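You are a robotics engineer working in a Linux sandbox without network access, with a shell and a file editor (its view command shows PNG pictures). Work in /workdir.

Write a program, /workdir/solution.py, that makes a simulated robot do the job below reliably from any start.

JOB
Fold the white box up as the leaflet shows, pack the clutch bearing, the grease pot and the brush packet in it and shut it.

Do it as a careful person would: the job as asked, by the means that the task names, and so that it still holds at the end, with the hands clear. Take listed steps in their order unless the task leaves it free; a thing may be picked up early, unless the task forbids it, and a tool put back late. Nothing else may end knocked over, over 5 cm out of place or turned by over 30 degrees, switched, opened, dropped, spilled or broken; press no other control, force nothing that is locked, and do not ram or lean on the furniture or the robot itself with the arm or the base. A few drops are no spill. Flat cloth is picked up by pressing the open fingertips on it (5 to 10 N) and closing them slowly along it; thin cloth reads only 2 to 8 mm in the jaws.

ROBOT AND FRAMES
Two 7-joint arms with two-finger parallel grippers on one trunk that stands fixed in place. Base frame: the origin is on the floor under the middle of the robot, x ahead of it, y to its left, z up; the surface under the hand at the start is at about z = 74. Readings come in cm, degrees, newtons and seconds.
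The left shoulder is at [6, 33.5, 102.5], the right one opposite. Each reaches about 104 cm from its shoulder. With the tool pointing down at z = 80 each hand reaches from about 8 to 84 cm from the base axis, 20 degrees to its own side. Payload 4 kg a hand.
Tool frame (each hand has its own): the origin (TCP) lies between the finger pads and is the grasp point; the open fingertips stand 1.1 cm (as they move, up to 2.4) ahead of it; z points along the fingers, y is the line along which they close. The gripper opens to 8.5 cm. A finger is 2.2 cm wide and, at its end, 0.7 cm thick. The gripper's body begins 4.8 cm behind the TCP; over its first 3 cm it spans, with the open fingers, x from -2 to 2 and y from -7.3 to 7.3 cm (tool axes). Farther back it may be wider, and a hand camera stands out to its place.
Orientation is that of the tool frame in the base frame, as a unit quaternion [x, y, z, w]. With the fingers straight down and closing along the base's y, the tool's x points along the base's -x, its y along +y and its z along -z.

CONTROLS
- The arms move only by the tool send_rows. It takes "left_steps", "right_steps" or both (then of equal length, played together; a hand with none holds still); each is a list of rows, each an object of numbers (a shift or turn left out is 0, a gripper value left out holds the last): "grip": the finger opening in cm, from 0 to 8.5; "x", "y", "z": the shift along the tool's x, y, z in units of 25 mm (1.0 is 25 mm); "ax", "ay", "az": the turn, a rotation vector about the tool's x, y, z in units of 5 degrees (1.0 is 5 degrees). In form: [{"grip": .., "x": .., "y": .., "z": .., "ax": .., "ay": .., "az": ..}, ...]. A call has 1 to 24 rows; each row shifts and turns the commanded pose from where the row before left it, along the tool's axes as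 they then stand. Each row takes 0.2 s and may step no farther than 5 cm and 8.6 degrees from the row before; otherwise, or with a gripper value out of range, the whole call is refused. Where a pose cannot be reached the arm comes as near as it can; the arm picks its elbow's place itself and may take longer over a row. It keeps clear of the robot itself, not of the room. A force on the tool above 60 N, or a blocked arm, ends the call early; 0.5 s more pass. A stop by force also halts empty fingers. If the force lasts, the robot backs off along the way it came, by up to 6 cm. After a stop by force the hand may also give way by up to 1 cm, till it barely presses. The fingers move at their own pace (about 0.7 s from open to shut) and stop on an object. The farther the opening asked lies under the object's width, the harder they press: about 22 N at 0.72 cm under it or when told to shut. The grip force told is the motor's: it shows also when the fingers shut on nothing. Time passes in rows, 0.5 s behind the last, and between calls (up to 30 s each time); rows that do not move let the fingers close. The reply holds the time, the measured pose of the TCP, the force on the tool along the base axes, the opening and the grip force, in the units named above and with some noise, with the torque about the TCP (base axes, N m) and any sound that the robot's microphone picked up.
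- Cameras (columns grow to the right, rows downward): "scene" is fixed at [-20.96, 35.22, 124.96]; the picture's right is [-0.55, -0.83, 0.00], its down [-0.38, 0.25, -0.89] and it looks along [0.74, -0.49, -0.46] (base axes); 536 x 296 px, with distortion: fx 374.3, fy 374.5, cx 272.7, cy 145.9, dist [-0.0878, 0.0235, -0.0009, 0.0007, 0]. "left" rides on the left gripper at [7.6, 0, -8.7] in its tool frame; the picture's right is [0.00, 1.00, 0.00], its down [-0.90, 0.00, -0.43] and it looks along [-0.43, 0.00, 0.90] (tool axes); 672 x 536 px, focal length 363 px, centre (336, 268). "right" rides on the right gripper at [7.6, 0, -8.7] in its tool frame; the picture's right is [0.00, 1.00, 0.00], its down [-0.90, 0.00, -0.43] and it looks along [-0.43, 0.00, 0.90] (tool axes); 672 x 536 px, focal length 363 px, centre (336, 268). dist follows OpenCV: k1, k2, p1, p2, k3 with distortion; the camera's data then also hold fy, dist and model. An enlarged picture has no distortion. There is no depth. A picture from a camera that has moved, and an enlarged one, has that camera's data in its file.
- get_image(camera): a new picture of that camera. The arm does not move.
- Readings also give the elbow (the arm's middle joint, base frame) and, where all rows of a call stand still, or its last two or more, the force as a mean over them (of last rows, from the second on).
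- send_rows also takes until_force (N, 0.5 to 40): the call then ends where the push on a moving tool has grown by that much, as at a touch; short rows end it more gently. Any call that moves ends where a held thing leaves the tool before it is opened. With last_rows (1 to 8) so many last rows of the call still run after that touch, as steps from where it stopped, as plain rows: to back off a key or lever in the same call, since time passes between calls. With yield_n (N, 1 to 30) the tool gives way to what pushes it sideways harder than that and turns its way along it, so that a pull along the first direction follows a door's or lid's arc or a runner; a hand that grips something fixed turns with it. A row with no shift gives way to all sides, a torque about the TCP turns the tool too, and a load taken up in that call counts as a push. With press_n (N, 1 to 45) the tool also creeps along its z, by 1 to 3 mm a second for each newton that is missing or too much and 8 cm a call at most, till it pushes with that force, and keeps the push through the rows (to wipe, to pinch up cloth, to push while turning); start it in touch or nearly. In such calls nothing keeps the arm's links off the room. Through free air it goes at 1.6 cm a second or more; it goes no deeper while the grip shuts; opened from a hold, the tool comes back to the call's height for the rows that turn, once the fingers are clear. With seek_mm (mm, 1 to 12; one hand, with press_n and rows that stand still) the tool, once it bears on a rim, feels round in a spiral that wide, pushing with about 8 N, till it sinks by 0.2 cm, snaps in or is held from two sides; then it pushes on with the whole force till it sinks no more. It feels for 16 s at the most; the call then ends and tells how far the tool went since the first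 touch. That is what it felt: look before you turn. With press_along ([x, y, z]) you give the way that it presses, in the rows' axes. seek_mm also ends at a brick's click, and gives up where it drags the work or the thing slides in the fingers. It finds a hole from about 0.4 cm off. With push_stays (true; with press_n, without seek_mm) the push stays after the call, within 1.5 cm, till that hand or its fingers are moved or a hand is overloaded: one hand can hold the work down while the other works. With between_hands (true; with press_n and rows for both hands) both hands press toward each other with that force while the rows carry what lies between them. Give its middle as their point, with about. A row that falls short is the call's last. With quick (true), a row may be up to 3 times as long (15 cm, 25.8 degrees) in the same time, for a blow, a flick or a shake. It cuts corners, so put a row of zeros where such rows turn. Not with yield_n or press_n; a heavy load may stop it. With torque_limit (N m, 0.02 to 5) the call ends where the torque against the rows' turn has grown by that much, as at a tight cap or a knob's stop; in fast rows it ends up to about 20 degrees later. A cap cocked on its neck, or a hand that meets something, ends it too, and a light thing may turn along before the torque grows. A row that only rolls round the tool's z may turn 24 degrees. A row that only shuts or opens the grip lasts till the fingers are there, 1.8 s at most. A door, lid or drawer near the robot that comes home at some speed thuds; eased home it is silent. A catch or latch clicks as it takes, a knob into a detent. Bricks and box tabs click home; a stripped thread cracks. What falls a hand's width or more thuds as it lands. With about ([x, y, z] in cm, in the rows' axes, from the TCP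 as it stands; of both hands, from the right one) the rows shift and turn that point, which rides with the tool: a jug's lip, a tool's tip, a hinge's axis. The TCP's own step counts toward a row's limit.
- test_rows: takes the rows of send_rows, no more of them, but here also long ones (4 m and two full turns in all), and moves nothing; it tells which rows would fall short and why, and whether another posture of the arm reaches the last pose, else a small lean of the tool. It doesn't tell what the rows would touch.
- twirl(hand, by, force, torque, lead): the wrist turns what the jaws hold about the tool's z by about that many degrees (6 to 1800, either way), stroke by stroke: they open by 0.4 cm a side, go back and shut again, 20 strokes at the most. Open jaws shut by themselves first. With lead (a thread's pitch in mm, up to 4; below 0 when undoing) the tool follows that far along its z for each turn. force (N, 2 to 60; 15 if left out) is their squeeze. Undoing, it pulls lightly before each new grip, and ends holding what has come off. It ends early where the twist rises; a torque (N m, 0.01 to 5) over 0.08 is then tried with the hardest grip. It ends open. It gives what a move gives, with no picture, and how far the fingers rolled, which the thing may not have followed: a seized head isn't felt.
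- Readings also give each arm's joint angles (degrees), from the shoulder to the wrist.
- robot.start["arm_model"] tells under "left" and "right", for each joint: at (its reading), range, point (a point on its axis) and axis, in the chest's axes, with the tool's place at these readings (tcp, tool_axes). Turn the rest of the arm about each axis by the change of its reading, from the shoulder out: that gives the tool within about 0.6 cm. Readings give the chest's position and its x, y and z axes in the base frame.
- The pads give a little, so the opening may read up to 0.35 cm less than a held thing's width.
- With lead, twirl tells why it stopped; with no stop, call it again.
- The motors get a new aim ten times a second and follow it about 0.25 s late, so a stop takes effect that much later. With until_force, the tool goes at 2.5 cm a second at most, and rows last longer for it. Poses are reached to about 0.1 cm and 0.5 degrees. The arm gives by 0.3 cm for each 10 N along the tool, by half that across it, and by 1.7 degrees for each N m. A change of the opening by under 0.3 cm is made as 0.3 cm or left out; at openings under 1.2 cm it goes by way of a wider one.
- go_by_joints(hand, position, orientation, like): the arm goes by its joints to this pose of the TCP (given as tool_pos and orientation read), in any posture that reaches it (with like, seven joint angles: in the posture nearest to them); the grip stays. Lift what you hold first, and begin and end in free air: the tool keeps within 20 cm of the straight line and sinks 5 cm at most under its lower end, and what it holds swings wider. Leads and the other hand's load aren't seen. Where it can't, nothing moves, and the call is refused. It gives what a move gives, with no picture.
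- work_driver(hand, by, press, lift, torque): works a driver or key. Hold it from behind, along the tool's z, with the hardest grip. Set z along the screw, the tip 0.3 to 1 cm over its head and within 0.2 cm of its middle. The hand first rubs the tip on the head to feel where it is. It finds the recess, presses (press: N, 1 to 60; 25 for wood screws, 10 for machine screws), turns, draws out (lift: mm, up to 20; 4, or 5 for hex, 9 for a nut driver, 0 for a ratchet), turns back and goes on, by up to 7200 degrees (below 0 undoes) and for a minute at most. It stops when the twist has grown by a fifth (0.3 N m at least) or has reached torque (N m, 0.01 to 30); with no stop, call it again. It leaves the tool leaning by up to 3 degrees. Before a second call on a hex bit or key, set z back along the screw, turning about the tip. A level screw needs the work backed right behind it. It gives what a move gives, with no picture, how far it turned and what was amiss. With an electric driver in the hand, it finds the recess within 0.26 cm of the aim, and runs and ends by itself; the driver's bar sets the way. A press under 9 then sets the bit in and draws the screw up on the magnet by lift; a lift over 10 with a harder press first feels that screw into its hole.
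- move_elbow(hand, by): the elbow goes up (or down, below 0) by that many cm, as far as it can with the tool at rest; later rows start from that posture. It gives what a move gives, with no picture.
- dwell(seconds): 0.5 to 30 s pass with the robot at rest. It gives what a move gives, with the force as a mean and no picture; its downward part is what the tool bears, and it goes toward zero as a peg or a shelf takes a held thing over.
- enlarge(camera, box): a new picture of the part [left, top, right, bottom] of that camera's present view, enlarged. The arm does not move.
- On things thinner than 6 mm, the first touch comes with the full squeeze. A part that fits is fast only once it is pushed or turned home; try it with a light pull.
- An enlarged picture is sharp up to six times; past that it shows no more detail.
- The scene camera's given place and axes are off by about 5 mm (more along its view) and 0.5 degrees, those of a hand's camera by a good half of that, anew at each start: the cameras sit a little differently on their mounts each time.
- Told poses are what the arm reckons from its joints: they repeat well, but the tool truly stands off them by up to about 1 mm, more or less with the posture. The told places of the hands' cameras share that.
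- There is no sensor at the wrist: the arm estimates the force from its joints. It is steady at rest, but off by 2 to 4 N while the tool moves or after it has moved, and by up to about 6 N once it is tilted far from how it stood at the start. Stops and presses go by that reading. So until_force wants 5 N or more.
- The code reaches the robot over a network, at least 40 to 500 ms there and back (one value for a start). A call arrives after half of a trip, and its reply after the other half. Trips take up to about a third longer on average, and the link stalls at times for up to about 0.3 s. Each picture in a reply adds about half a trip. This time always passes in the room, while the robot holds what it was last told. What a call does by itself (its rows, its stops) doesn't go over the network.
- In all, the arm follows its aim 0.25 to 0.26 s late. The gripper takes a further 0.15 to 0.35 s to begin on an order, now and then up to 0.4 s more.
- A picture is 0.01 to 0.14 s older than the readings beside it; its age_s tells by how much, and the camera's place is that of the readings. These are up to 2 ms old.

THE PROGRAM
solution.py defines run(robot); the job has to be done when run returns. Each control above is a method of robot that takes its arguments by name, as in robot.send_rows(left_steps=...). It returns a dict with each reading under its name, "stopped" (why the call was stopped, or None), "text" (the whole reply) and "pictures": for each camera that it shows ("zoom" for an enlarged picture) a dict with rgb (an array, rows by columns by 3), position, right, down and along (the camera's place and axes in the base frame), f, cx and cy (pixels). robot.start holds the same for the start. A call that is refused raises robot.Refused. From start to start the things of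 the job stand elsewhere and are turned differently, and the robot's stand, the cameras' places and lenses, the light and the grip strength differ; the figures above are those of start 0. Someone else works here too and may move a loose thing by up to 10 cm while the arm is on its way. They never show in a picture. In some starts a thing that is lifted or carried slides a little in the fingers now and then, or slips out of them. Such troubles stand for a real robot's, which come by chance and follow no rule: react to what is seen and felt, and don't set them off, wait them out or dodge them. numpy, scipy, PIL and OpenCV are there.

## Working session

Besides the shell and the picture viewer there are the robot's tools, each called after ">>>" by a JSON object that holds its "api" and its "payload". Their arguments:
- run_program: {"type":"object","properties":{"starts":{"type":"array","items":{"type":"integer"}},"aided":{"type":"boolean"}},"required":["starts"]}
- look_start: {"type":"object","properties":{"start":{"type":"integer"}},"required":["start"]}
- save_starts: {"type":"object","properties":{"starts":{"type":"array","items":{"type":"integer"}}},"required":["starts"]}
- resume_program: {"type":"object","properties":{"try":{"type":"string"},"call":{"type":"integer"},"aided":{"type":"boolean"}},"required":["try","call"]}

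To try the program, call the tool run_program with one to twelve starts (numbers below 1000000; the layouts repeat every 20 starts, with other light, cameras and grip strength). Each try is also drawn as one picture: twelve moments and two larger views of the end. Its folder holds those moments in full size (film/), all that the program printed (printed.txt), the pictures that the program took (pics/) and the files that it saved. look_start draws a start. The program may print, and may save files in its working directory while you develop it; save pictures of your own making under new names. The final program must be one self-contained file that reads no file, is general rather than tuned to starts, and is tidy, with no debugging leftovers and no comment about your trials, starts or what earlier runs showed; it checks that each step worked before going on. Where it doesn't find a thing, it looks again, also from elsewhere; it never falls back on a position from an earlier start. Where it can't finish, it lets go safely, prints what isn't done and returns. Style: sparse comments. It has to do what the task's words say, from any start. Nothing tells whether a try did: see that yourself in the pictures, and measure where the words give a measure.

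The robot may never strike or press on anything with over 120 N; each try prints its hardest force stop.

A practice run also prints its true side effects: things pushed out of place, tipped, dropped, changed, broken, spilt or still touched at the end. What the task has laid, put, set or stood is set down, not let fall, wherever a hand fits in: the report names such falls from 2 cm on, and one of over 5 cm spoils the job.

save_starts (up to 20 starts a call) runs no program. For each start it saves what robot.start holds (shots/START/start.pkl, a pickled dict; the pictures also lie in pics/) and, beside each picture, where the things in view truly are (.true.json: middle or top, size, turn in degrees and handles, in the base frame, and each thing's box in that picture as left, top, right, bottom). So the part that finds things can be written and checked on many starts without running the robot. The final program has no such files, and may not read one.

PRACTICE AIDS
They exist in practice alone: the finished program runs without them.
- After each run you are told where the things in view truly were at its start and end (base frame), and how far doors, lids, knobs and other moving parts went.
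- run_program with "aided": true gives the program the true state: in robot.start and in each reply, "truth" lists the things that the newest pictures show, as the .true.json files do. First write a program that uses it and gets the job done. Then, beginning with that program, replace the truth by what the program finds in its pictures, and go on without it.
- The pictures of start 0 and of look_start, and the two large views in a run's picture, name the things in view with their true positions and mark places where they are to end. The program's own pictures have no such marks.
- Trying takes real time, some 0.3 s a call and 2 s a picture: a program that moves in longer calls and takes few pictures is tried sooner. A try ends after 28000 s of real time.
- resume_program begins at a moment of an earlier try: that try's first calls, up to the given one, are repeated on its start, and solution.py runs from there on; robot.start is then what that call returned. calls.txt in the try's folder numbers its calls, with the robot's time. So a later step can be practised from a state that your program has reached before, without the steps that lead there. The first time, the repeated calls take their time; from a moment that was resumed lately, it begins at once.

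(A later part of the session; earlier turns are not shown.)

```bash
cd /workdir; sed -n 1,330p src/40_job.py
```

```text
SLOTS = {'clutch bearing': (3.2, 0), 'grease pot': (-2, 3.6), 'brush packet': (-2.2, -3.1)}


class Job(Arms):
    def __init__(self, robot):
        super().__init__(robot)
        self.mounts = {h: np.zeros(6) for h in HANDS}
        self.box, self.site, self.pin = None, None, None
        self.items, self.lead, self.attempt, self.sited = {}, 1, 0, False

    # Looking

    def view(self, h):
        self.last.update(self.robot.get_image(camera=h))
        return View(self.last['pictures'][h], self.mounts[h])

    def face(self, side):
        self.frame(self.box['x'], self.box['y'], self.box['yaw'], side)

    def locate(self, views, creases=(), reach=(0, 3, 12), calibrate=False):
        """Finds the box anew and measures these creases, which come with the angles expected of them."""
        creases, best = dict(creases), (.3, None)
        for far in reach:
            box = {**self.box, **creases}
            box = fit(views, search(views, box, far, 2 * far) if far else box)[0]
            for name, expected in creases.items():
                angles = range(-48 * ('ear' in name), 121, 4)
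                box[name] = max(angles, key=lambda deg: sum(v.match({**box, name: deg}) for v in views) - 4 * abs(deg - expected))
            box, share = fit(views, box, creases, calibrate)
            seen(self, box, share, creases, far, calibrate)  #D
            best = max(best, (share, box), key=lambda b: b[0])
            if share > .55:
                break
        if not best[1]:
            raise Trouble('the box is not to be seen')
        self.box = best[1]
        self.face(self.side)

    def look(self, h, creases=()):
        self.locate([self.view(h)], creases)

    def overview(self):
        """Both hands look at the box from its two sides."""
        self.face(1)
        self.move({h: self.swing(h, [2, 16 * s, 20], 90 * s) for h, s in zip(HANDS, (1, -1))})
        views = [self.view(h) for h in HANDS]
        lids = [dict(back=back, lid=lid) for back in range(0, 91, 10) for lid in range(0, back + 1, 10)]
        for _ in range(2 if 'back' in self.box else 0):
            self.box.update(max(lids, key=lambda lid: sum(v.match({**self.box, **lid}) for v in views)))
            self.box = fit(views, self.box)[0]
        self.locate(views)
        return views

    def note_items(self, view, far=14):
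        """Updates the places of the things in this view and gives their names."""
        found = {name: find_item(view, name, self.items[name][0] if name in self.items else view.at[:2], far) for name in ITEMS}
        found = {name: place for name, place in found.items() if place}
        seen_items(self, found)  #D
        self.items.update(found)
        return found

    def survey(self):
        self.frame()
        views = [self.view(h) for h in HANDS]
        x, y = np.mean([self.local(h)[0] for h in HANDS], 0)[:2]
        self.move({h: [([*self.local(h)[0][:2], 36], self.local(h)[1], 4.8, 0)] for h in HANDS}, loaded=True)
        for h in HANDS:
            self.settle(h, [min(x, 48) - 6 * self.attempt, self.local(h)[0][1], 36])
        views += [self.view(h) for h in HANDS]
        self.box = dict(x=x - 6, y=y - 6, yaw=0)
        for mount in self.mounts.values():
            mount[:] = 0
        self.locate(views, reach=[26], calibrate=True)
        for view in views[::-1]:
            self.note_items(view, 40) if len(self.items) < len(ITEMS) else None
        if len(self.items) < len(ITEMS):
            raise Trouble('not all three things are to be seen')
        self.places, self.free = clear_table(views, self.box, self.items)
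        # The hands need room on both sides of the box, and its front must be neither too near nor off the table.
        blocked = cv2.boxFilter(1. - self.free, -1, (49, 38), anchor=(27, 5), normalize=False)
        x, y = np.moveaxis(self.places, 2, 0)
        cost = blocked + 10 * abs(x - 45) + .2 * abs(y) + 1e4 * ((x < self.box['x']) | (x > self.box['x'] + 9))
        self.site = self.places[np.unravel_index(cost.argmin(), cost.shape)]
        self.nearest = self.box['x'] - 9.5
        self.lead = 1 if self.site[1] > 0 else -1
        dbg('site', self.site, 'blocked', blocked.flat[cost.argmin()]); dump_map(self)  #D

    # Small moves

    def aside(self, h, z=14):
        """A way to where a hand waits."""
        at = A([32, self.site[1] + (22 if h == 'left' else -22), TABLE + z])
        return self.swing(h, self.axes.T @ (at - self.origin))

    def wide(self, h, u):
        return [u, 14 if h == self.own else -14, 14]

    def unpin(self):
        """Lifts the holding hand, once the working hand has made room for it."""
        if self.pin:
            holder, worker = HANDS[::1 if self.pin[0] == 'left' else -1]
            tip, R = self.local(worker)
            if tip[0] > -10:
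                self.go(worker, (self.wide(worker, tip[0]), R))
            self.pin = None
            self.rise(holder, 9)

    def station(self, holder, at, R, worker, hover, az=0, creases=()):
        """One hand pins the card to the table; the other comes and looks at its work."""
        pin = holder, at[0], round(at[1] * self.side)
        if pin != self.pin:
            self.unpin()
            over = self.swing(holder, [*at, 10], azimuth(R[:, 0]))
            self.move({holder: over[:-1] + [([*at, 10], R, 4.8, 0)], worker: self.swing(worker, self.wide(worker, hover[0]), az)})
            self.go(holder, ([*at, .9], R, 3))
            self.pin = pin
            self.press(holder, 45, [{}] * 3)
            self.press(holder, 45, self.shift(holder, self.force(holder) * [1, 1, 0] / 22, 2))
        self.go(worker, *self.swing(worker, hover, az))
        self.look(worker, creases)
        if norm(self.local(holder)[0][:2] - at) > 1.8:
            raise Trouble('the box has moved under the holding hand')

    def touch(self, h, tip, R):
        """Goes down at this place till the fingertips touch, and gives their height."""
        tip = A(tip, float)
        self.go(h, (tip + 7 * Z, R), (tip + .7 * Z, R, 3))
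        self.go(h, (tip - .8 * Z, R, .15), until_force=6)
        return self.local(h)[0][2]

    def back_off(self):
        """Lets go of everything, a held thing on the table, and draws both hands back and apart."""
        self.frame(0, self.box['y'] if self.box else 0)
        holder, self.pin = self.pin and self.pin[0], None
        for h in sorted(HANDS, key=lambda h: h == holder):
            self.cmd[h], out = self.pose(h), Y if h == 'left' else -Y
            tip, R = self.local(h)
            with suppress(Trouble, self.robot.Refused):
                if h == holder:
                    self.rise(h, 9)
                elif tip[2] < 19:
                    if self.opening(h) > max(3, self.gap[h] + .3):
                        self.go(h, ([*tip[:2], .3], R, .3), until_force=7, loaded=True)
                    self.go(h, (self.local(h)[0], R, 2, min(8.5, self.opening(h) + 1.5)), loaded=True)
                    self.go(h, (self.local(h)[0] - 6 * R[:, 2], R, 2), loaded=True)
            with suppress(Trouble, self.robot.Refused):
                tip, R = self.local(h)
                self.go(h, (tip + max(0, min(5, 22 - tip[2])) * Z + out * np.clip(14 - tip @ out, 0, 10) * self.sited, R, 4), loaded=True)

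    # Carrying

    def best_turn(self, name, az):
        """The turn of the hand, near az, at which its fingers have room beside the thing."""
        at, turn = self.items[name]
        things = [(self.items[n][0], max(ITEMS[n]) / 2) for n in ITEMS if n != name]
        if self.box.get('front'):
            R, t = placed(self.box)['floor']
            things += [((R @ [*p, 0] + t)[:2], .3) for k in range(-7, 8) for s in (-7.6, 7.6) for p in ((k, s), (s, k))]

        def room(deg):
            fingers = at + np.outer([1, -1], cs(deg + 90)) * (ITEMS[name][1] / 2 + 1.6)
            return min(1.8, *(norm(fingers - p, axis=1).min() - r for p, r in things)) - abs(deg - az) / 300

        turns = turn % 180 - A([180, 0]) if name == 'brush packet' else np.arange(-150, 31, 15)
        return max((deg for deg in turns if -151 < deg < 46), key=room)

    def find(self, name):
        """Looks for a thing from where the left hand is, then from higher up and from round about."""
        at = self.items[name][0]
        for step in (None, (0, 0), (8, -8), (-6, -10), (-6, 10)):
            if step:
                self.go('left', *self.swing('left', [*at + step, 24], -90 if step[1] <= 0 else 0, 8))
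            if name in self.note_items(self.view('left'), 24 if step else 12):
                return
        raise Trouble(f'the {name} is not to be seen')

    def pick(self, name):
        h, width, az = 'left', ITEMS[name][1], -90
        self.frame()
        for _ in range(4):
            at, az = self.items[name][0], self.best_turn(name, az)
            self.go(h, *self.swing(h, [*at, 8], az, width + 2))
            self.find(name)
            if norm(self.items[name][0] - self.local(h)[0][:2]) < 2 and self.local(h)[0][2] < 10:
                break
        at, az = self.items[name][0], self.best_turn(name, az)
        R = tool(az)
        self.go(h, *self.swing(h, [*at, 5.5], az, width + 2))
        if self.go(h, ([*at, .45], R, .5), until_force=9):
            raise Trouble(f'the fingers met something on the way down to the {name}')
        self.go(h, ([*at, .45], R, 1, width - .5), loaded=True)
        say(self, 'grip %s %.2f' % (name, self.opening(h)), h, '')  #D
        if abs(self.opening(h) - width) > .4:
            raise Trouble(f'the {name} is not in the fingers')
        self.go(h, ([*at, 2.7], R, 1.5), loaded=True, carrying=True)

    def put(self, name, at, R):
        """Sets the held thing down under the hand and lets go."""
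        h, width = 'left', ITEMS[name][1]
        self.go(h, ([*at, 1.5], R, .5), ([*at, .3], R, .2), until_force=7, loaded=True, carrying=True)
        tip = self.local(h)[0]
        self.items[name] = (self.origin + self.axes @ tip)[:2], self.yaw - 90
        self.go(h, (tip, R, 1, width + 1), loaded=True)
        self.go(h, ([*at, 8], R, 3))
        say(self, 'put %s z %.2f' % (name, tip[2]), h, '')  #D

    def make_room(self):
        """Sets aside the things that lie where the box is to be folded."""
        self.frame()
        self.move({'right': self.aside('right', 30)})
        clearance = distance_transform_edt(self.free)
        x, y = np.moveaxis(self.places, 2, 0)
        for name in sorted(ITEMS, key=lambda n: -self.items[n][0][1]):
            if self.items[name][0][1] < self.site[1] + 19:
                self.pick(name)
                lack = np.maximum(0, 9.5 - clearance) + np.maximum(0, self.site[1] + 20 - y) + np.maximum(0, max(33, self.nearest - 3) - x)
                for n in set(ITEMS) - {name}:
                    lack += np.maximum(0, 8.5 - norm(self.places - self.items[n][0], axis=2))
                cost = 20 * lack + norm(self.places - self.items[name][0], axis=2)
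                at = self.places[np.unravel_index(cost.argmin(), cost.shape)]
                self.go('left', *self.swing('left', [*at, 2.7], -90, self.gap['left']), loaded=True, carrying=True)
                self.put(name, at, tool(-90))

    def slide_blank(self):
        """Presses on the flat blank and slides it to the site, first away from what stands on its right."""
        self.face(1)
        h, R, above = 'right', tool(90), [4, 0, 16]
        self.move({'left': self.aside('left'), h: self.swing(h, above, 90, 8)})
        for _ in range(4):
            self.look(h)
            lack = self.site - self.origin[:2]
            self.sited = norm(lack) < 1.8 and abs(self.yaw) < 4
            if self.sited:
                return
            at = A([4, 0, self.touch(h, [4, 0, CARD], R) - .6])
            self.go(h, (at, R, .2), (at + np.clip(lack[1], 0, 4) * Y, R, 1), loaded=True)
            # The card creeps under the fingertips and turns with them only while it slides, so the way is made longer.
            strokes = 2 * int(np.ceil(max(0, abs(self.yaw) * 1.3 - norm(lack) - 3) / 12))
            self.box.update(x=self.site[0], y=self.site[1], yaw=0)
            self.frame(*self.site + .1 * lack)
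            start, turn = self.local(h)[0], azimuth(self.local(h)[1][:, 0]) - 90
            way = [(at + (start - at) * [k, k, 0] + 3 * (-1) ** i * X * (k > 0), tool(90 + turn * k), 1) for i, k in enumerate(np.linspace(1, 0, strokes + 2)[1:])]
            self.go(h, *way, loaded=True)
            say(self, 'slid', h, '')  #D
            self.go(h, (at + 2 * Z, R, .7), (above, R, 4.8))
        raise Trouble('the blank does not follow the hand')

    def grip_front(self, grip, R, opening):
        h = self.other
        self.go(h, (grip - 5 * R[:, 2], R, 4.8, opening), (grip, R, 2))
        self.go(h, (grip, R, 2, .4), loaded=True)
        say(self, 'front grip %.2f' % self.opening(h), h, 'FW')  #D
        if not .55 < self.opening(h) < 1.5:
            raise Trouble('the front wall is not in the fingers')

    def slide_tray(self, x):
        """Takes the tray by its front wall and slides it to this distance from the robot."""
        self.unpin()
        self.face(self.lead)
        if abs(self.box['x'] - x) < 1.5:
            return
        h, R, grip = self.other, tool(90), A([-7.83, 0, 1.6])
        self.move({self.own: self.aside(self.own), h: self.swing(h, grip + 9 * Z, 90, 3)})
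        self.grip_front(grip, R, 3)
        self.box.update(x=x, y=self.site[1], yaw=0)
        self.face(self.lead)
        self.go(h, (grip, R, 1.5), loaded=True)
        self.go(h, (grip, R, 1.5, 3), loaded=True)
        self.go(h, (grip + 13 * Z, R, 3))
        self.look(h)
        if abs(self.box['x'] - x) > 2:
            raise Trouble('the tray did not follow the hand')

    # Folding

    def lift_edge(self, crease, out, length, az):
        """Raises a flat panel by pushing a fingertip against its edge along the edge's arc."""
        h, R = self.own, tool(az, -3, out)
        foot = crease + out * finger(tool(az), out)
        foot = foot + Z * self.touch(h, foot + out * (length + .7), R)
        idle = self.force(h) @ out
        self.go(h, (foot + out * (length - 1.7), R, .4), loaded=True)
        say(self, 'in %.0f' % idle, h, '')  #D
        preload = np.clip(1.7 * (23 + self.attempt) / max(1, self.force(h) @ out - idle), 1.9, 3)
        self.go(h, (foot + out * (length - preload), R, .4), loaded=True)
        say(self, 'in %.2f' % preload, h, '')  #D
        way, deg, rise = [], 0, .14
        while deg < 72:
            deg, rise = min(72, deg + np.degrees(rise / length)), min(.36, rise * 1.09)
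            r = length - preload * min(1, 1.2 - deg / 100)
            way.append((foot + out * r * cs(deg)[0] + Z * (r + length) / 2 * cs(deg)[1], R, 1))
        self.go(h, *way, loaded=True)
        say(self, 'arc', h, 'LS RS LLW RLW LF')  #D
        self.go(h, (crease + out * (length - .3) + Z * (length + 1.8), tool(az), 2))

    def stand_up(self, name, length, az, lean, over, seconds, wanted, ears=()):
        """Folds a panel of the pinned blank past where it should stay, since card springs back."""
        h, (_, crease, out, _) = self.own, PANELS[name]
        crease, out = A([*crease, 0]) * self.flip, out * self.flip
        at = lambda r, z: crease + out * r + Z * z
        hover, R = self.local(h)[0], tool(az, lean, out)
        if self.box.get(name, 0) < 35:
            self.lift_edge(crease, out, length, az)
        way = [behind(crease, out, length - 1, deg, R) for deg in np.linspace(60, over, 9)]
        self.go(h, (at(length + 2, 3), R, 2), (at(length + 1.2, .1 + lean / 55), R))
        say(self, 'rel', h, 'LS RS LLW RLW LF')  #D
        self.go(h, (at(length - .4, .6), R, .8), *way, loaded=True)
        self.wait(seconds)
        say(self, 'over', h, 'LS RS LLW RLW LF')  #D
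        self.go(h, way[-2], way[-4], (at(length + .5, length + .8), R, 1.5), (at(length, 8), R, 4.8), (hover, tool(az)))
        self.look(h, {name: wanted, **dict.fromkeys(ears, -24)})
        if self.box[name] < wanted - 20:
            raise Trouble(f'the {name} did not stay up')

    def at_side(self, side, creases=()):
        self.face(side)
        self.station(self.other, (0, -2.3), tool(0, 15, -Y), self.own, [5, 6, 14], 0, creases)

    def doubt(self, *names):
        """The creases to be measured before a step is tried again."""
        return {name: self.box.get(name, 0) for name in names if self.attempt}

    def fold_side(self, side):
        h = HANDS[side < 0]
        self.at_side(side, self.doubt(h + ' side'))
        self.stand_up(h + ' side', WALL, 0, 20, 162, 12, 90, [h + ' front ear', h + ' back ear'])

    def fold_ear(self, end):
```

```bash
cd /workdir; sed -n 330,600p src/40_job.py; cat src/90_dev.py
```

```text
    def fold_ear(self, end):
        R, up, inward = tool(0, 7, Y), ray(86, Y), ray(176, Y)
        root, way = A([end * 7.85, SIDE_V, CARD / 2]) + up * 1.9, []
        for c, s in map(cs, range(-45, 151, 15)):
            along, across = end * X * c + inward * s, -end * X * s + inward * c
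            way.append((root + along * 3.3 - across * (CARD / 2 + finger(R, across)), R, 1.5))
        self.go(self.own, (way[0][0] * [1, 1, 0] + [0, 1.5, 7.5], R), *way, loaded=True)
        self.wait(2)
        self.go(self.own, *way[-2:-6:-1], (way[-5][0] + up * 5, R, 3))
        say(self, 'ear', '', 'LS RS LFE RFE LBE RBE')  #D

    def fold_ears(self):
        ears = [f'{h} {end} ear' for h in HANDS for end in ('front', 'back')]
        for side in (self.lead, -self.lead):
            ends = [end for end, word in ((-1, 'front'), (1, 'back')) if self.box.get(f'{HANDS[side < 0]} {word} ear', 0) < 50]
            if ends:
                self.at_side(side)
            for end in ends:
                self.fold_ear(end)
        self.unpin()
        self.face(self.lead)
        self.move({self.own: self.swing(self.own, [-1, 0, 15]), self.other: self.aside(self.other)})
        self.look(self.own, {**dict.fromkeys(ears, 82), 'left side': 82, 'right side': 82})
        if min(self.box[ear] for ear in ears) < 50:
            raise Trouble('an ear did not stay in')

    def at_front(self, az):
        self.face(-self.lead)
        self.station(self.own, (3.5, 0), tool(45, 30, X + Y), self.other, [-13, -1, 13], az, self.doubt('front'))

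    def raise_front(self):
        """One fingertip lifts the edge a little by friction; the other ducks under it and carries it up."""
        self.at_front(0)
        h, long = self.other, 8.93 - .15 * self.attempt
        first, second = A([1.1, 1.65, 0]), A([1.1, -1.65, -1.5])
        turn = lambda yaw, roll=-25, lean=20: rot(Z, yaw) @ tool(0, lean, -X) @ rot(X, roll)
        at = lambda r, deg, R, pad, step=1, z=0: (-END_U * X + r * ray(deg, -X) + z * Z - R @ pad * [1, 0, 1] - .25 * Y, R, step, 2.6)
        if self.box.get('front', 0) > 25:
            return
        R = turn(9, 0, -3)
        self.gap[h] = 2.6
        z = self.touch(h, at(long + 1, 0, R, first)[0], R) + (R @ first)[2]
        self.go(h, at(long - .9, 0, R, first, .4, z), loaded=True)
        say(self, 'in', h, 'FW WT IW')  #D
        self.go(h, at(long - .9, 15, R, first, .3, z), at(long - .8, 15, turn(9), first, 1, z), at(long - .7, 15, turn(0), first, 1, z),
                at(long - .6, 15, turn(-9), second, 1, z), loaded=True)
        say(self, 'duck', h, 'FW WT IW')  #D
        self.go(h, *[at(long - .4, deg, turn(-9), second) for deg in (22, 30, 45, 60, 75, 90)], loaded=True)
        say(self, 'up', h, 'FW WT IW')  #D
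        self.go(h, ([-16, 0, 9], turn(0, 0, 10), 2), ([-19, 0, 9], tool(), 3), ([-15, -1, 14], tool(), 4))
        self.look(h, {'front': 42})
        if self.box['front'] < 22:
            raise Trouble('the front wall did not come up')

    def crease_rim(self):
        h, R = self.other, tool(90, 15, -X)
        way = [(*w, 2.3) for w in ((40, 0), (55, 0), (70, 0), (90, 0), (92, 25), (92, 50), (92, 70))] + [(90, 85, 1.8), (88, 100, 1.3), (88, 115, 1.2)]
        self.go(h, ([-19, 0, 11], tool(90), 4, 3.6), ([-20.6, 0, 2.2], R, 3))
        self.go(h, *[rolling(*w, 15, 3.6) for w in way], loaded=True)
        self.wait(4)
        say(self, 'creased', h, 'FW WT IW LS RS LFE RFE')  #D
        self.go(h, ([-8.4, 0, 6], R, 1, 4.4), ([-9, 0, 11], tool(90), 2))
        say(self, 'rel', h, 'FW WT IW LS RS LFE RFE')  #D
        self.box.update(front=50, rim=52, inner=0)

    def roll_inner_wall(self):
        """Rolls the inner wall down over the ears, squeezes the double wall and draws its tabs into their slots."""
        h, R, set_in = self.other, tool(90), self.box['rim'] + self.box['inner']
        over = [(wall, max(roll, set_in + 5), 2.7, 15, 4.4) for wall, roll in ((35, 0), (50, 0), (66, 60), (76, 70), (80, 82), (82, 95), (83, 110))]
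        down = [(85, 120, 2.8, 15), (88, 125, 3.5, 10), (89, 140, 3.5, 5), (90, 152, 3.4, 0)]
        shut = [(90, 165, 3.1, 0), (90, 180, 2.8, 0), (90, 184, 2.8, 0, .5)]
        self.box.update(front=40, rim=40, inner=50)
        self.go(h, ([-17, 0, 10], tool(90, 15, -X), 3, 4.4))
        for way in (over, down[:2], down[2:], shut):
            self.go(h, *[rolling(*w) for w in way for _ in range(1 + (way is not over))], loaded=True)
            say(self, 'roll %.2f %.2f' % (self.gap[h], self.opening(h)), h, 'FW WT IW LS RS LFE RFE')  #D
            if self.force(h)[2] > 25:
                raise Trouble('the inner wall is caught')
        self.go(h, ([-7.83, 0, 1.4], R, 1), loaded=True)
        for z in (.8, .5, .2):
            if self.clicks < 2 and self.force(h)[2] < 30:
                self.go(h, ([-7.83, 0, z], R, .15), loaded=True)
                say(self, 'drag %.2f' % self.opening(h), h, 'FW WT IW LS RS LFE RFE')  #D
        self.go(h, (self.local(h)[0], R, .4), (self.local(h)[0], R, 1, 3), loaded=True)
        self.go(h, ([-7.83, 0, 7], R, 3), ([-9, -1, 14], R, 4.8))

    def roll_front(self):
        self.at_front(90)
        h, R = self.other, tool(90)
        if self.box['front'] < 75:
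            self.clicks = 0
            if 'rim' not in self.box:
                self.crease_rim()
            self.roll_inner_wall()
        loose = dict(self.box)
        self.box.update({name: 90 for name in self.box if 'side' in name or 'front ear' in name}, rim=82, inner=97)
        self.look(h, {'front': 90})
        if self.box['front'] < 75:
            self.box = {**loose, 'front': 40}
            raise Trouble('the front wall did not lock')
        for v, z in ((0, 4), (4.2, 3.9), (-4.2, 3.9)):
            if self.clicks < 2:
                self.go(h, ([-7.7, v, 6], R, 3, 0), ([-7.7, v, 5], R, .5), ([-7.7, v, z], R, .3), ([-7.7, v, z], R), ([-7.7, v, 8], R, 1.5), loaded=True)
                say(self, 'seat', h, 'FW WT IW')  #D

    def bring_lid_near(self):
        self.slide_tray(min(38, np.sqrt(70.3 ** 2 - (33.5 - abs(self.site[1])) ** 2) - 31))

    def fold_wing(self, side):
        """The wings are left half folded: their spring against the sides is what keeps the lid shut."""
        self.face(side)
        self.station(self.other, (20, -2.3), tool(0, 12, -Y), self.own, [21, 6, 14], 0, self.doubt(self.own + ' wing'))
        self.stand_up(self.own + ' wing', 3.45, 0, 20, 105, 2, 52)

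    def fold_flap(self):
        self.face(self.lead)
        self.station(self.other, (17, 0), tool(-45, 20, -X - Y), self.own, [29, 0, 13], -90, self.doubt('flap'))
        self.stand_up('flap', 3.52, -90, 8, 169, 8, 100)

    # Packing and shutting

    def packed(self, name):
        at = self.axes.T @ ([*self.items[name][0], TABLE] - self.origin)
        return max(abs(at[:2] - SLOTS[name])) < 1

    def pack(self, name):
        h, R, slot = 'left', tool(-90), SLOTS[name]
        self.face(1)
        self.move({'right': self.aside('right')})
        self.pick(name)
        self.face(1)
        tip = self.local(h)[0]
        if max(abs(tip[:2])) > 8:
            side = np.clip(tip[:2], -13, 13)
            self.go(h, *self.swing(h, [*side, 2.7], -90, self.gap[h]), loaded=True, carrying=True)
            self.go(h, ([*side, 5.1], R, 1.5), ([*slot, 5.1], R, 2.5), loaded=True, carrying=True)
        else:
            self.go(h, *self.swing(h, [*slot, 2.7], -90, self.gap[h]), loaded=True, carrying=True)
        self.put(name, slot, R)
        self.go(h, ([0, 0, 15], R, 4.8, 8))
        view = self.view(h)
        self.locate([view])
        if name not in self.note_items(view) or not self.packed(name):
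            raise Trouble(f'the {name} does not lie in its place')

    def lift_lid(self):
        """Takes the lid by a wing and creases the back wall's foot, so that the lid's edge stays off the table.
        The hand turns less than the lid, or its wrist would come too near the robot."""
        h, R, foot, pad = self.own, tool(), A([END_U, 0, CARD / 2]), A([18.5, 7.2, 2.1])
        held = lambda deg, turn: (foot + rot(-Y, deg) @ (pad - foot) - 1.1 * rot(-Y, turn) @ Z, rot(-Y, turn) @ R, 1.5)
        grip = held(0, 0)[0]
        self.go(h, (grip + Y + 6 * Z, R, 4.8, 5), (grip + Y, R, 2), (grip, R, .5), loaded=True)
        self.go(h, (grip, R, 2, 0), loaded=True)
        say(self, 'wing grip %.2f' % self.opening(h), h, 'BW lid LLW RLW')  #D
        if self.opening(h) < .1:
            raise Trouble('the wing is not in the fingers')
        self.go(h, *[held(deg, deg * .58) for deg in np.linspace(7, 77, 11)], loaded=True)
        self.wait(4)
        say(self, 'top %.2f' % self.opening(h), h, 'BW lid LLW RLW')  #D
        way = [held(deg, deg - 32) for deg in np.linspace(70, 42, 5)]
        self.go(h, *way, loaded=True)
        tip, R, _ = way[-1]
        self.go(h, (tip, R, 1, 5), loaded=True)
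        self.go(h, (tip - 5 * R[:, 2], R, 2), ([16, 16, 16], tool(), 4, 0))
        self.box['back'] = 30
        say(self, 'lifted', h, 'BW lid LLW RLW')  #D

    def tuck_wings(self):
        """Pushes the lid over from behind, then both hands hold the wings in while they pass the sides' tops."""
        own, other, R, grip = self.own, self.other, tool(-90, 10, -Y), A([-7.83, -4, 2.2])
        only = 'BW lid LLW RLW LF LS RS'  #D
        self.move({own: self.swing(own, [14, 16, 12]), other: self.swing(other, [-8, -8, 12], -90, 2.6)})
        self.grip_front(grip, R, 2.6)
        if self.box['back'] < 25:
            self.lift_lid()
        edge = [(A([END_U + 1.3, 4.2, -1.9]) + 19.45 * ray(deg), tool(), 2) for deg in range(14, 79, 8)]
        self.go(own, (edge[0][0] + [1.5, 11, 6], tool()), (edge[0][0] + [1.5, 0, 0], tool()))
        self.go(own, *edge, *[pushing(lid, 12.3, 4.2, tool()) for lid in (0, 10, 20, 32)], pushing(32, 11, 2.3, tool(0, 30, X)), loaded=True)
        say(self, 'up', 'both', only)  #D
        spread = ((3.3, 0), (4.8, 0), (6.3, 0), (7.8, 0), (9.3, .2), (10.3, 1.2), (10.2, 2.4), (9.8, 3.3))
        self.go(own, *[straddling(32, *w) for w in spread], loaded=True)
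        self.go(other, (grip, R, 2, 2.6), loaded=True)
        tip, beside, *_ = guiding(32, 10.5)
        self.go(other, (grip - 3 * R[:, 2], R, 2), ([-11, -16, 6], tool(-90), 4), (tip - 3 * Y, beside, 4, 0), (tip, beside))
        say(self, 'near', 'both', only)  #D
        both = lambda *way: self.move({own: [straddling(*w) for w in way], other: [guiding(lid, out + .2) for lid, out, _ in way]}, loaded=True)
        both((36, 9.8, 3.3), (36, 9, 3.55), (36, 8.3, 3.75), (36, 7.5, 3.85), (36, 6.5, 3.85))
        say(self, 'squeezed', 'both', only)  #D
        for lid in (42, 46, 50, 56, 63):
            both((lid, 6.5, 3.85))
            say(self, 'down', 'both', only)  #D
            if self.force(own)[2] > 14:
                raise Trouble('a wing is caught on a side')
        both((63, 8.3, 3.6))
        tip, beside, *_ = guiding(64, 12)
        self.go(other, (tip, beside), (tip + [0, -8, 8], tool(-90), 4))
        self.go(own, straddling(64, 8.3, 1.5), straddling(66, 7.5, 0), straddling(68, 5, 0), loaded=True)
        say(self, 'unroll', own, only)  #D

    def shut(self):
        self.face(self.lead)
        h = self.own
        self.box = {'back': 0, 'lid': 0, **self.box}
        if self.box['lid'] < 50:
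            self.tuck_wings()
        else:
            self.go(h, *self.swing(h, [0, 3.6, 20], 0, 2.7), straddling(self.box['lid'] - 15, 5, 0), loaded=True)
        for lids in ((72, 76), (80,), (84,), (88, 90, 91)):
            self.go(h, *[straddling(lid, 5, 0) for lid in lids], loaded=True)
            say(self, 'down', h, 'BW lid LLW RLW LF')  #D
            if lids[-1] < 85 and self.force(h)[2] > 14:
                raise Trouble('the flap is caught on the front wall')
        self.wait(12)
        self.go(h, ([-3, 3.6, 6], tool(), .3), ([-3, 4, 10], tool(), 2))
        self.go(h, (self.wide(h, 0), tool()))
        wings = dict.fromkeys(('left wing', 'right wing'), 88)
        self.box.update(wings)
        views = self.overview()
        self.locate(views, {'lid': self.box['lid'], **wings})
        if self.box['back'] < 85 or self.box['lid'] < 87 or min(self.box[wing] for wing in wings) < 72:
            raise Trouble('the lid did not stay flush with its wings inside')

    def steps(self):
        yield 'find the box and the things', self.survey
        yield 'make room', self.make_room
        yield 'slide the blank clear', self.slide_blank
        for side in (-self.lead, self.lead):
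            yield 'stand a side up', lambda: self.fold_side(side)
        yield 'turn the ears in', self.fold_ears
        yield 'raise the front wall', self.raise_front
        yield 'roll the front wall over', self.roll_front
        yield 'bring the lid within reach', self.bring_lid_near
        for side in (-self.lead, self.lead):
            yield 'fold a wing', lambda: self.fold_wing(side)
        yield 'fold the flap', self.fold_flap
        yield 'set the tray straight', lambda: self.slide_tray(max(40, self.nearest))
        for name in ITEMS:
            yield f'pack the {name}', lambda: self.pack(name)
        yield 'shut the lid', self.shut


def run(robot):
    job = Job(robot)
    job, skip = resumed(job)  #D
    for number, (text, step) in enumerate(job.steps()):
        if begin(job, number, text, skip): continue  #D
        for job.attempt in range(4):
            try:
                if job.attempt and job.sited:
                    job.overview()
                step()
                break
            except (Trouble, robot.Refused) as trouble:
                print(f'Trying to {text}: {trouble}.')
                say(job, 'TROUBLE %s' % trouble, 'both')  #D
                if job.attempt >= RETRIES: return  #D
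                job.back_off()
        else:
            print(f'Not done: {text}, and what follows it.')
            return
    say(job, 'END')  #D
    print('The box is folded, packed and shut.')


import builtins, pickle
_log = open('log.txt', 'w', buffering=1)
np.set_printoptions(precision=2, suppress=True, linewidth=200)
RETRIES, STOP, RESUME = 9, 99, None
def dbg(*a): builtins.print(*a, file=_log)
def truth(a): return {t['name'].replace('white box ', ''): t for t in a.last.get('truth', [])}
TN = {'front': 'front wall', 'rim': 'wall top', 'inner': 'inner wall', 'back': 'back wall', 'flap': 'lid flap', 'left wing': 'left lid wing', 'right wing': 'right lid wing'}
ab = lambda n: ''.join(w[0] for w in n.split()).upper() if ' ' in n else n
def say(a, tag, h='', only=None):
    f = lambda v, k: '[' + ' '.join('%.*f' % (k, x) for x in v) + ']'
    T = truth(a); b = T.get('white box')
    s = ' '.join('%s=%.0f' % (ab(n), t['now']) for n, t in sorted(T.items()) if 'now' in t and abs(t['now']) > 1.5 and (only is None or ab(n) in only.split()))
    if b: s += ' box%s%.0f%s' % (f((a.axes.T @ (A(b['centre']) - a.origin))[:2], 1), b['yaw'] + 90 - a.yaw, ' t%d' % b['tilt'] if b['tilt'] else '')
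    dbg('%.0f' % a.last['time'], tag, ' '.join('%s%s F%s' % (k[0].upper(), f(a.local(k)[0], 1), f(a.force(k), 0)) for k in (HANDS if h == 'both' else (h,) if h else ())), s, *re.findall(r'heard:.*', a.last['text']))
def seen(a, box, share, creases, far, mount):
    T = truth(a); b = T.get('white box')
    err = A([box['x'], box['y'], box['yaw']]) - (A([*b['centre'][:2], b['yaw'] + 90]) if b else 0)
    dbg('%.0f' % a.last['time'], '  see#%d' % a.robot.n, 'far' if far else '', err, 'sh %.2f' % share, ' '.join('%s %.0f/%.0f' % (ab(TN.get(n, n)), box[n], T.get(TN.get(n, n), {}).get('now', -99)) for n in creases), ' '.join(map(str, a.mounts.values())) if mount else '')
    pickle.dump(dict(before=a.box, box=box, creases=creases, mounts=a.mounts, truth=T), open('see%03d.pkl' % a.robot.n, 'wb'))
def seen_items(a, found):
    T = truth(a)
    dbg('     items#%d' % a.robot.n, ' '.join('%s%s' % (n.split()[1], p - A(T[n]['centre'][:2]) if n in T else p) for n, (p, t) in found.items()))
def dump_map(a):
    im = np.dstack([a.free * 160] * 3).astype(np.uint8)
    i, j = np.round(a.site - a.places[0, 0]).astype(int)
    cv2.rectangle(im, (j - 27, i - 5), (j + 21, i + 32), (0, 0, 255))
    cv2.imwrite('map.png', im[::-1, ::-1])
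class Counted:
    def __init__(self, robot, n=0): self.r, self.n, self.start, self.Refused = robot, n, robot.start, robot.Refused
    def __getattr__(self, k):
        def call(**kw):
            out = getattr(self.r, k)(**kw); self.n += 1
            return out
        return call
def resumed(job):
    job.robot = Counted(job.robot)
    if not RESUME: return job, 0
    d = pickle.load(open(RESUME, 'rb'))
    job.sited = d['number'] > 2; job.__dict__.update(d['job']); job.robot.n = d['n']
    return job, d['number']
def begin(job, number, text, skip):
    if number < skip: return True
    dbg('== %d %s, call %d, t %.0f' % (number, text, job.robot.n, job.last['time']))
    pickle.dump(dict(job={k: v for k, v in job.__dict__.items() if k not in ('robot', 'last')}, n=job.robot.n, number=number), open('step%02d.pkl' % number, 'wb'))
    if number >= STOP: raise SystemExit
def notes(a):
    odd = [l for l in a.last['text'].split('\n') if l.strip() and not re.match(r'(left|right)_|(left|right) joints allow|chest|time:|heard|stopped in|truth|picture', l)]
    if odd: dbg('  note#%d' % a.robot.n, ' | '.join(odd)[:300])
```

```bash
cd /workdir; cat src/20_vision.py; cat dev/build.sh dev/log.sh dev/brief.sh dev/key.sh
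```

```text
CARD, SIDE_V, END_U, WALL, TALL = .25, 7.7, 8.15, 4.17, 1.8
ITEMS = {'clutch bearing': (5.2, 5.2), 'grease pot': (4., 4.), 'brush packet': (5.5, 3.4)}


def both_halves(half):
    return half + [(u, -v) for u, v in half[::-1]]


# The blank as the leaflet draws it, in cm from the middle of its floor: u toward the lid, v to the left.
# Each panel: the panel it hangs on, a point of its crease, the way it lies from there, its outline.
PANELS = {
    'floor': (None, None, None, both_halves([(-END_U, SIDE_V), (END_U, SIDE_V)])),
    'front': ('floor', (-END_U, 0), -X, both_halves([(-12.4, 7.8), (-END_U, 7.8)])),
    'rim': ('front', (-12.4, 0), -X, both_halves([(-13.05, 7.45), (-12.4, 7.45)])),
    'inner': ('rim', (-13.05, 0), -X, both_halves([(-17.08, 2.5), (-17.38, 2.6), (-17.38, 5.75), (-17.08, 5.85), (-17.08, 7.1), (-13.05, 7.45)])),
    'back': ('floor', (END_U, 0), X, both_halves([(END_U, 7.7), (12.35, 7.7)])),
    'lid': ('back', (12.35, 0), X, both_halves([(12.35, 7.3), (27.7, 7.3)])),
    'flap': ('lid', (27.6, 0), X, both_halves([(27.6, 6.75), (31.12, 5.6)])),
}
for _s, _n in ((1, 'left'), (-1, 'right')):
    for _name, _parent, _at, _out, _outline in (
            ('side', 'floor', (0, SIDE_V), Y, [(-7.85, SIDE_V), (-7.85, 11.87), (7.85, 11.87), (7.85, SIDE_V)]),
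            ('front ear', _n + ' side', (-7.85, 9), -X, [(-7.85, 7.97), (-13.3, 7.97), (-13.3, 10.7), (-11.25, 11.7), (-7.85, 11.7)]),
            ('back ear', _n + ' side', (7.85, 9), X, [(7.85, 7.97), (12.8, 7.97), (12.8, 10.7), (10.7, 11.7), (7.85, 11.7)]),
            ('wing', 'lid', (20, 7.2), Y, [(13, 7.2), (13.3, 8.1), (14, 9), (15.3, 9.95), (16.8, 10.65), (25.8, 10.65), (27.03, 7.2)])):
        PANELS[f'{_n} {_name}'] = (_parent, (_at[0], _s * _at[1]), _out * [1, _s, 1], [(u, _s * v) for u, v in _outline])


def placed(state):
    """Each panel's rotation and offset from the flat blank to the room; state holds x, y, yaw and the creases' angles."""
    out = {}
    for name, (parent, at, way, _) in PANELS.items():
        if parent is None:
            out[name] = rot(Z, state['yaw']), A([state['x'], state['y'], TABLE + CARD / 2])
        else:
            (R, t), fold, at = out[parent], rot(np.cross(way, Z), state.get(name, 0)), A([*at, 0])
            out[name] = R @ fold, t + R @ (at - fold @ at)
    return out


class View:
    """A hand camera's picture, sorted into wood, card and the things' colours."""

    def __init__(self, pic, mount):
        self.at, self.axes = A(pic['position'], float), A([pic[k] for k in ('right', 'down', 'along')], float)
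        self.f, self.middle, self.mount = pic['f'], A([pic['cx'], pic['cy']]) - .5, mount
        rgb = np.asarray(pic['rgb'], np.float32)
        self.blue = cv2.GaussianBlur(rgb[..., 2], (0, 0), .6)
        r, g, b = np.moveaxis(cv2.GaussianBlur(rgb, (0, 0), 1), 2, 0)
        light, warm, green = (r + g + b) / 3, (r - b) / (r + b + 10), (2 * g - r - b) / (r + g + b + 10)
        typical = lambda layer, where, default: float(np.median(layer[where])) if where.sum() > 500 else default
        rough = (warm > .13) & (warm < .42) & (abs(green - .02) < .06) & (light > 50)
        light /= typical(light, rough, 130)
        green -= typical(green, rough, .02)
        brown = typical(warm, rough, .24)
        white = typical(warm, (light > 1.05) & (abs(warm - brown + .24) < .13), brown - .23)
        tint = (warm - white) / (brown - white)
        self.seen = light > .45
        self.wood = (light > .3) & (tint > .62) & (tint < 1.7) & (abs(green) < .05)
        self.card = self.seen & (tint > -.4) & (tint < .55) & (abs(green) < .07)
        self.colours = {'clutch bearing': self.seen & (tint > 1.25) & (green < -.055) & (green > -.2),
                        'grease pot': self.seen & (tint > 1.25) & (green > .07),
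                        'brush packet': (light > .2) & (tint < -.65)}

    def pixels(self, points, mount=None):
        mount = self.mount if mount is None else mount
        p = ((points - self.at) @ self.axes.T - mount[:3]) @ Rot.from_rotvec(np.radians(mount[3:])).as_matrix()
        return self.middle + self.f * p[..., :2] / np.maximum(p[..., 2:], 1e-2)

    @staticmethod
    def sample(layer, px):
        px = np.clip(px, -9, 2000).astype(np.float32)
        return cv2.remap(layer.astype(np.float32), px[..., 0], px[..., 1], cv2.INTER_LINEAR)

    def faces(self, state):
        """For each panel, the outline of the face turned to the camera: on the flat blank, and in the room."""
        out = {}
        for name, (R, t) in placed(state).items():
            flat = A([(u, v, np.sign((self.at - t) @ R[:, 2]) * CARD / 2) for u, v in PANELS[name][3]])
            out[name] = flat, flat @ R.T + t
        return out

    def shape(self, state):
        return fill(self.card.shape, [self.pixels(room) for _, room in self.faces(state).values()])

    def match(self, state):
        inside = self.shape(state)
        return int(self.card[inside].sum()) - int(self.wood[inside].sum())

    def edges(self, state, span):
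        """Where card gives way to wood near the box's outline: (panel, points on the blank, pixels, normals, points tried)."""
        shape, found = self.shape(state), []
        steps = np.arange(-span - 5, span + 5.1, .5)
        for name, (flat, room) in self.faces(state).items():
            ends = np.roll(flat, -1, 0)
            part = [(i, k) for i, d in enumerate(norm(ends - flat, axis=1)) for k in np.arange(.3, d - .25, .5) / d]
            i, k = A([i for i, _ in part]), A([[k] for _, k in part])
            corners = self.pixels(room)
            along = (np.roll(corners, -1, 0) - corners)[i]
            normal = along[:, ::-1] * [1, -1] / (norm(along, axis=1, keepdims=True) + 1e-9)
            px = self.pixels(room[i] + k * (np.roll(room, -1, 0) - room)[i])
            one, other = (self.sample(shape, px[:, None] + s * normal[:, None] * A([[2.5], [4], [6]])).mean(1) for s in (1, -1))
            normal *= np.sign(other - one)[:, None]
            line = px[:, None] + normal[:, None] * steps[:, None]
            card, wood = (uniform_filter1d(self.sample(layer, line), 5, axis=1) for layer in (self.card, self.wood))
            drop = -np.gradient(self.sample(self.blue, line), axis=1)[:, 10:-10]
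            score = drop * (card[:, 2:-18] > .7) * (wood[:, 18:-2] > .7) * np.exp(-.5 * (steps[10:-10] / span) ** 2)
            weight = np.maximum(drop - .3 * drop.max(1, keepdims=True), 0) * (abs(np.arange(drop.shape[1]) - score.argmax(1)[:, None]) <= 4)
            outer = (abs(one - other) > .9) & (card[:, 10:-10] + wood[:, 10:-10] > .9).any(1)
            good = outer & (score.max(1) > 2) & (weight.sum(1) > 0)
            shift = (weight @ steps[10:-10])[good] / weight.sum(1)[good]
            found.append((name, (flat[i] + k * (ends - flat)[i])[good], px[good] + normal[good] * shift[:, None], normal[good], outer.sum()))
        return found


def fill(size, polygons):
    mask = np.zeros(size, np.uint8)
    for p in polygons:
        cv2.fillPoly(mask, [np.round(np.clip(p, -3000, 3000) * 8).astype(np.int32)], 1, shift=3)
    return mask > 0


def fit(views, state, free=(), calibrate=False):
    """Fits the box's place, the free creases and, if asked, the cameras' mounts to the outline.
    Gives the new state and the share of the visible outline that agrees with it."""
    names = ['x', 'y', 'yaw', *free]
    mounts = list({id(v.mount): v.mount for v in views}.values()) if calibrate else []
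    state, n, share = dict(state), len(names), 0
    given = A([state[k] for k in names], float)
    for span in (14, 7, 4, 3):
        edges = [(v, *e) for v in views for e in v.edges(state, span)]
        start = np.concatenate([[state[k] for k in names], [0.], *mounts])

        def misses(p):
            at = placed({**state, **dict(zip(names, p))})
            tried = dict(zip(map(id, mounts), p[n + 1:].reshape(-1, 6)))
            return np.concatenate([((v.pixels(flat @ at[name][0].T + at[name][1], tried.get(id(v.mount))) - px) * normal).sum(1) + p[n]
                                   for v, name, flat, px, normal, _ in edges])

        def cost(p):
            stay = (p[:n] - given) / [2, 2, 5, *[1.5] * len(free)]
            return np.concatenate([np.arcsinh(misses(p) * 6 / span) * span / 6, stay, [p[n]], p[n + 1:] / .25])

        p = least_squares(cost, start).x
        state.update(zip(names, map(float, p)))
        for mount, value in zip(mounts, p[n + 1:].reshape(-1, 6)):
            mount[:] = value
        share = (abs(misses(p)) < 1.5).sum() / max(60, sum(e[-1] for e in edges))
    return state, share


def grid(middle, half, cell, z):
    """Level points round a middle, rows along x and columns along y."""
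    x, y = (m + np.arange(-round(half / cell), round(half / cell) + 1) * cell for m in middle)
    return np.stack([*np.meshgrid(x, y, indexing='ij'), np.full((len(x), len(y)), z)], -1)


def search(views, state, far, turn):
    """The place and turn, within these bounds of the given ones, at which the box's shape fits best."""
    cell, middle = .4, (state['x'], state['y'])
    points = grid(middle, far + 38, cell, TABLE + CARD)
    seen = sum(v.sample(v.card * 1. - v.wood, v.pixels(points)) for v in views).clip(-1, 1)
    eye, n, best = views[0].at, round(38 / cell), (-np.inf, state)
    for yaw in state['yaw'] + np.arange(-turn, turn + 1, 2.):
        rooms = [room for _, room in views[0].faces({**state, 'yaw': yaw}).values()]
        shadows = [eye + (p - eye) * (TABLE + CARD - eye[2]) / (p[:, 2:] - eye[2]) for p in rooms]
        shape = fill((2 * n + 1,) * 2, [((p[:, :2] - middle) / cell + n)[:, ::-1] for p in shadows]).astype(np.float32)
        _, score, _, (j, i) = cv2.minMaxLoc(cv2.matchTemplate(seen, 2 * shape - cv2.dilate(shape, np.ones((11, 11))), cv2.TM_CCORR))
        if score > best[0]:
            best = score, {**state, 'x': points[i + n, j + n, 0], 'y': points[i + n, j + n, 1], 'yaw': yaw}
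    return best[1]


def find_item(view, name, near, far, base=TABLE):
    """A thing's middle and the turn of its long side, or None."""
    ring, cell = name == 'clutch bearing', .12
    points = grid(near, far + 4, cell, base + (TALL if ring else TALL / 2))
    px = view.pixels(points)
    mask = cv2.morphologyEx((view.sample(view.colours[name], px) > .5).astype(np.uint8), cv2.MORPH_CLOSE, np.ones((5, 5)))
    shown = view.sample(np.ones(view.seen.shape), px)
    best = 1.6, None
    for outline in cv2.findContours(mask, cv2.RETR_EXTERNAL, cv2.CHAIN_APPROX_NONE)[0]:
        hull = cv2.convexHull(outline)
        corners = cv2.boxPoints(cv2.minAreaRect(hull))[:, ::-1] * cell
        long, short = sorted(np.diff(corners[:3], axis=0), key=norm, reverse=True)
        middle = points[0, 0, :2] + corners.mean(0)
        sheer = 0 if ring else TALL * norm(middle - view.at[:2]) / (view.at[2] - base)
        over = norm([long, short], axis=1) - A(ITEMS[name]) + .75 * ring
        wrong = np.sum(np.maximum(-over, 0) + np.maximum(over - sheer, 0))
        whole = shown[cv2.dilate(fill(mask.shape, [hull[:, 0]]).astype(np.uint8), np.ones((5, 5))) > 0].min() > .5 if wrong < best[0] else False
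        if whole:
            best = wrong, (middle, azimuth(long))
    return best[1]


def clear_table(views, box, items):
    """Points on the table, one a cm, and which of them are bare or hold only the job's own things."""
    points = grid((box['x'] + 5, box['y'] + 20), 65, 1, TABLE)
    own = fill(points.shape[:2], [(room - points[0, 0])[:, 1::-1] for _, room in views[0].faces(box).values()])
    free = cv2.dilate(own.astype(np.uint8), np.ones((5, 5))) > 0
    for view in views:
        free |= view.sample(view.wood, view.pixels(points)) > .5
    for at, _ in items.values():
        free |= norm(points[..., :2] - at, axis=2) < 5
    return points[..., :2], cv2.morphologyEx(free.astype(np.uint8), cv2.MORPH_CLOSE, np.ones((3, 3))) > 0
#!/bin/bash
# usage: build.sh [python statements] | build.sh final
cd /workdir
if [ "$1" = final ]; then cat src/[1-4]0_*.py | grep -v '#D$' > solution.py
else cat src/[1-4]0_*.py src/90_dev.py > solution.py; echo "$1" >> solution.py; fi
python3 -m py_compile solution.py && wc -l solution.py
#!/bin/bash
n=$(ls /workdir/runs | sort -n | tail -1 | cut -d_ -f1)
for d in /workdir/runs/${1:-$n}_*; do echo "#### $d"; cat $d/log.txt; done
#!/bin/bash
# short log: drops routine lines
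n=$(ls /workdir/runs | sort -n | tail -1 | cut -d_ -f1)
for d in /workdir/runs/${1:-$n}_*; do echo "#### $d"; grep -v "left the tool\|^settled\| in -\?[0-9] \| rel \| roll [0-9]\| down \|^     items\| put \| grip " $d/log.txt | sed -E 's/ +/ /g; s/ F\[[^]]*\]( |$)/\0/' | cut -c1-170; done
#!/bin/bash
# only the telling lines of a run's log
n=$(ls /workdir/runs | sort -n | tail -1 | cut -d_ -f1)
for d in /workdir/runs/${1:-$n}_*; do echo "#### $d"; python3 - $d/log.txt <<'PY'
import sys,re
out=[];arcs=[];step=''
for l in open(sys.argv[1]):
    l=re.sub(' +',' ',l.strip())
    if l.startswith('=='): step=l; continue
    m=re.search(r'see#\d+ (far )?\[([^\]]*)\] sh ([\d.]+)',l)
    if m:
        e=[float(x) for x in m[2].split()]
        bad=float(m[3])<.55 or (abs(e[0])<20 and (max(map(abs,e[:2]))>.27 or abs(e[2])>1.1))
        pairs=re.findall(r'(\w+) (-?\d+)/(-?\d+)',l)
        if bad or any(abs(int(a)-int(b))>13 and b!='-99' for _,a,b in pairs) or 'lid' in l: out.append(l[:130])
    elif ' arc ' in l: arcs.append(re.search(r'F\[[^\]]*\]',l)[0])
    elif re.search(r' rel [LR]',l) and 'FW' not in l: arcs[-1:]=[(arcs or [''])[-1]+' '+' '.join(x for x in re.findall(r'\w+=\d+',l) if int(x.split('=')[1])<35)]
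    elif 'TROUBLE' in l: out+= [step,l[:230]]
    elif re.search(r'note#|! off|refused|^site|slid|END| top |lifted|squeezed|unroll|click|duck|creased',l) or ('! stopped' in l and 'left the tool' not in l): out.append(l[:150])
print('\n'.join(out)); print('arcs:',' | '.join(arcs))
PY
done
```

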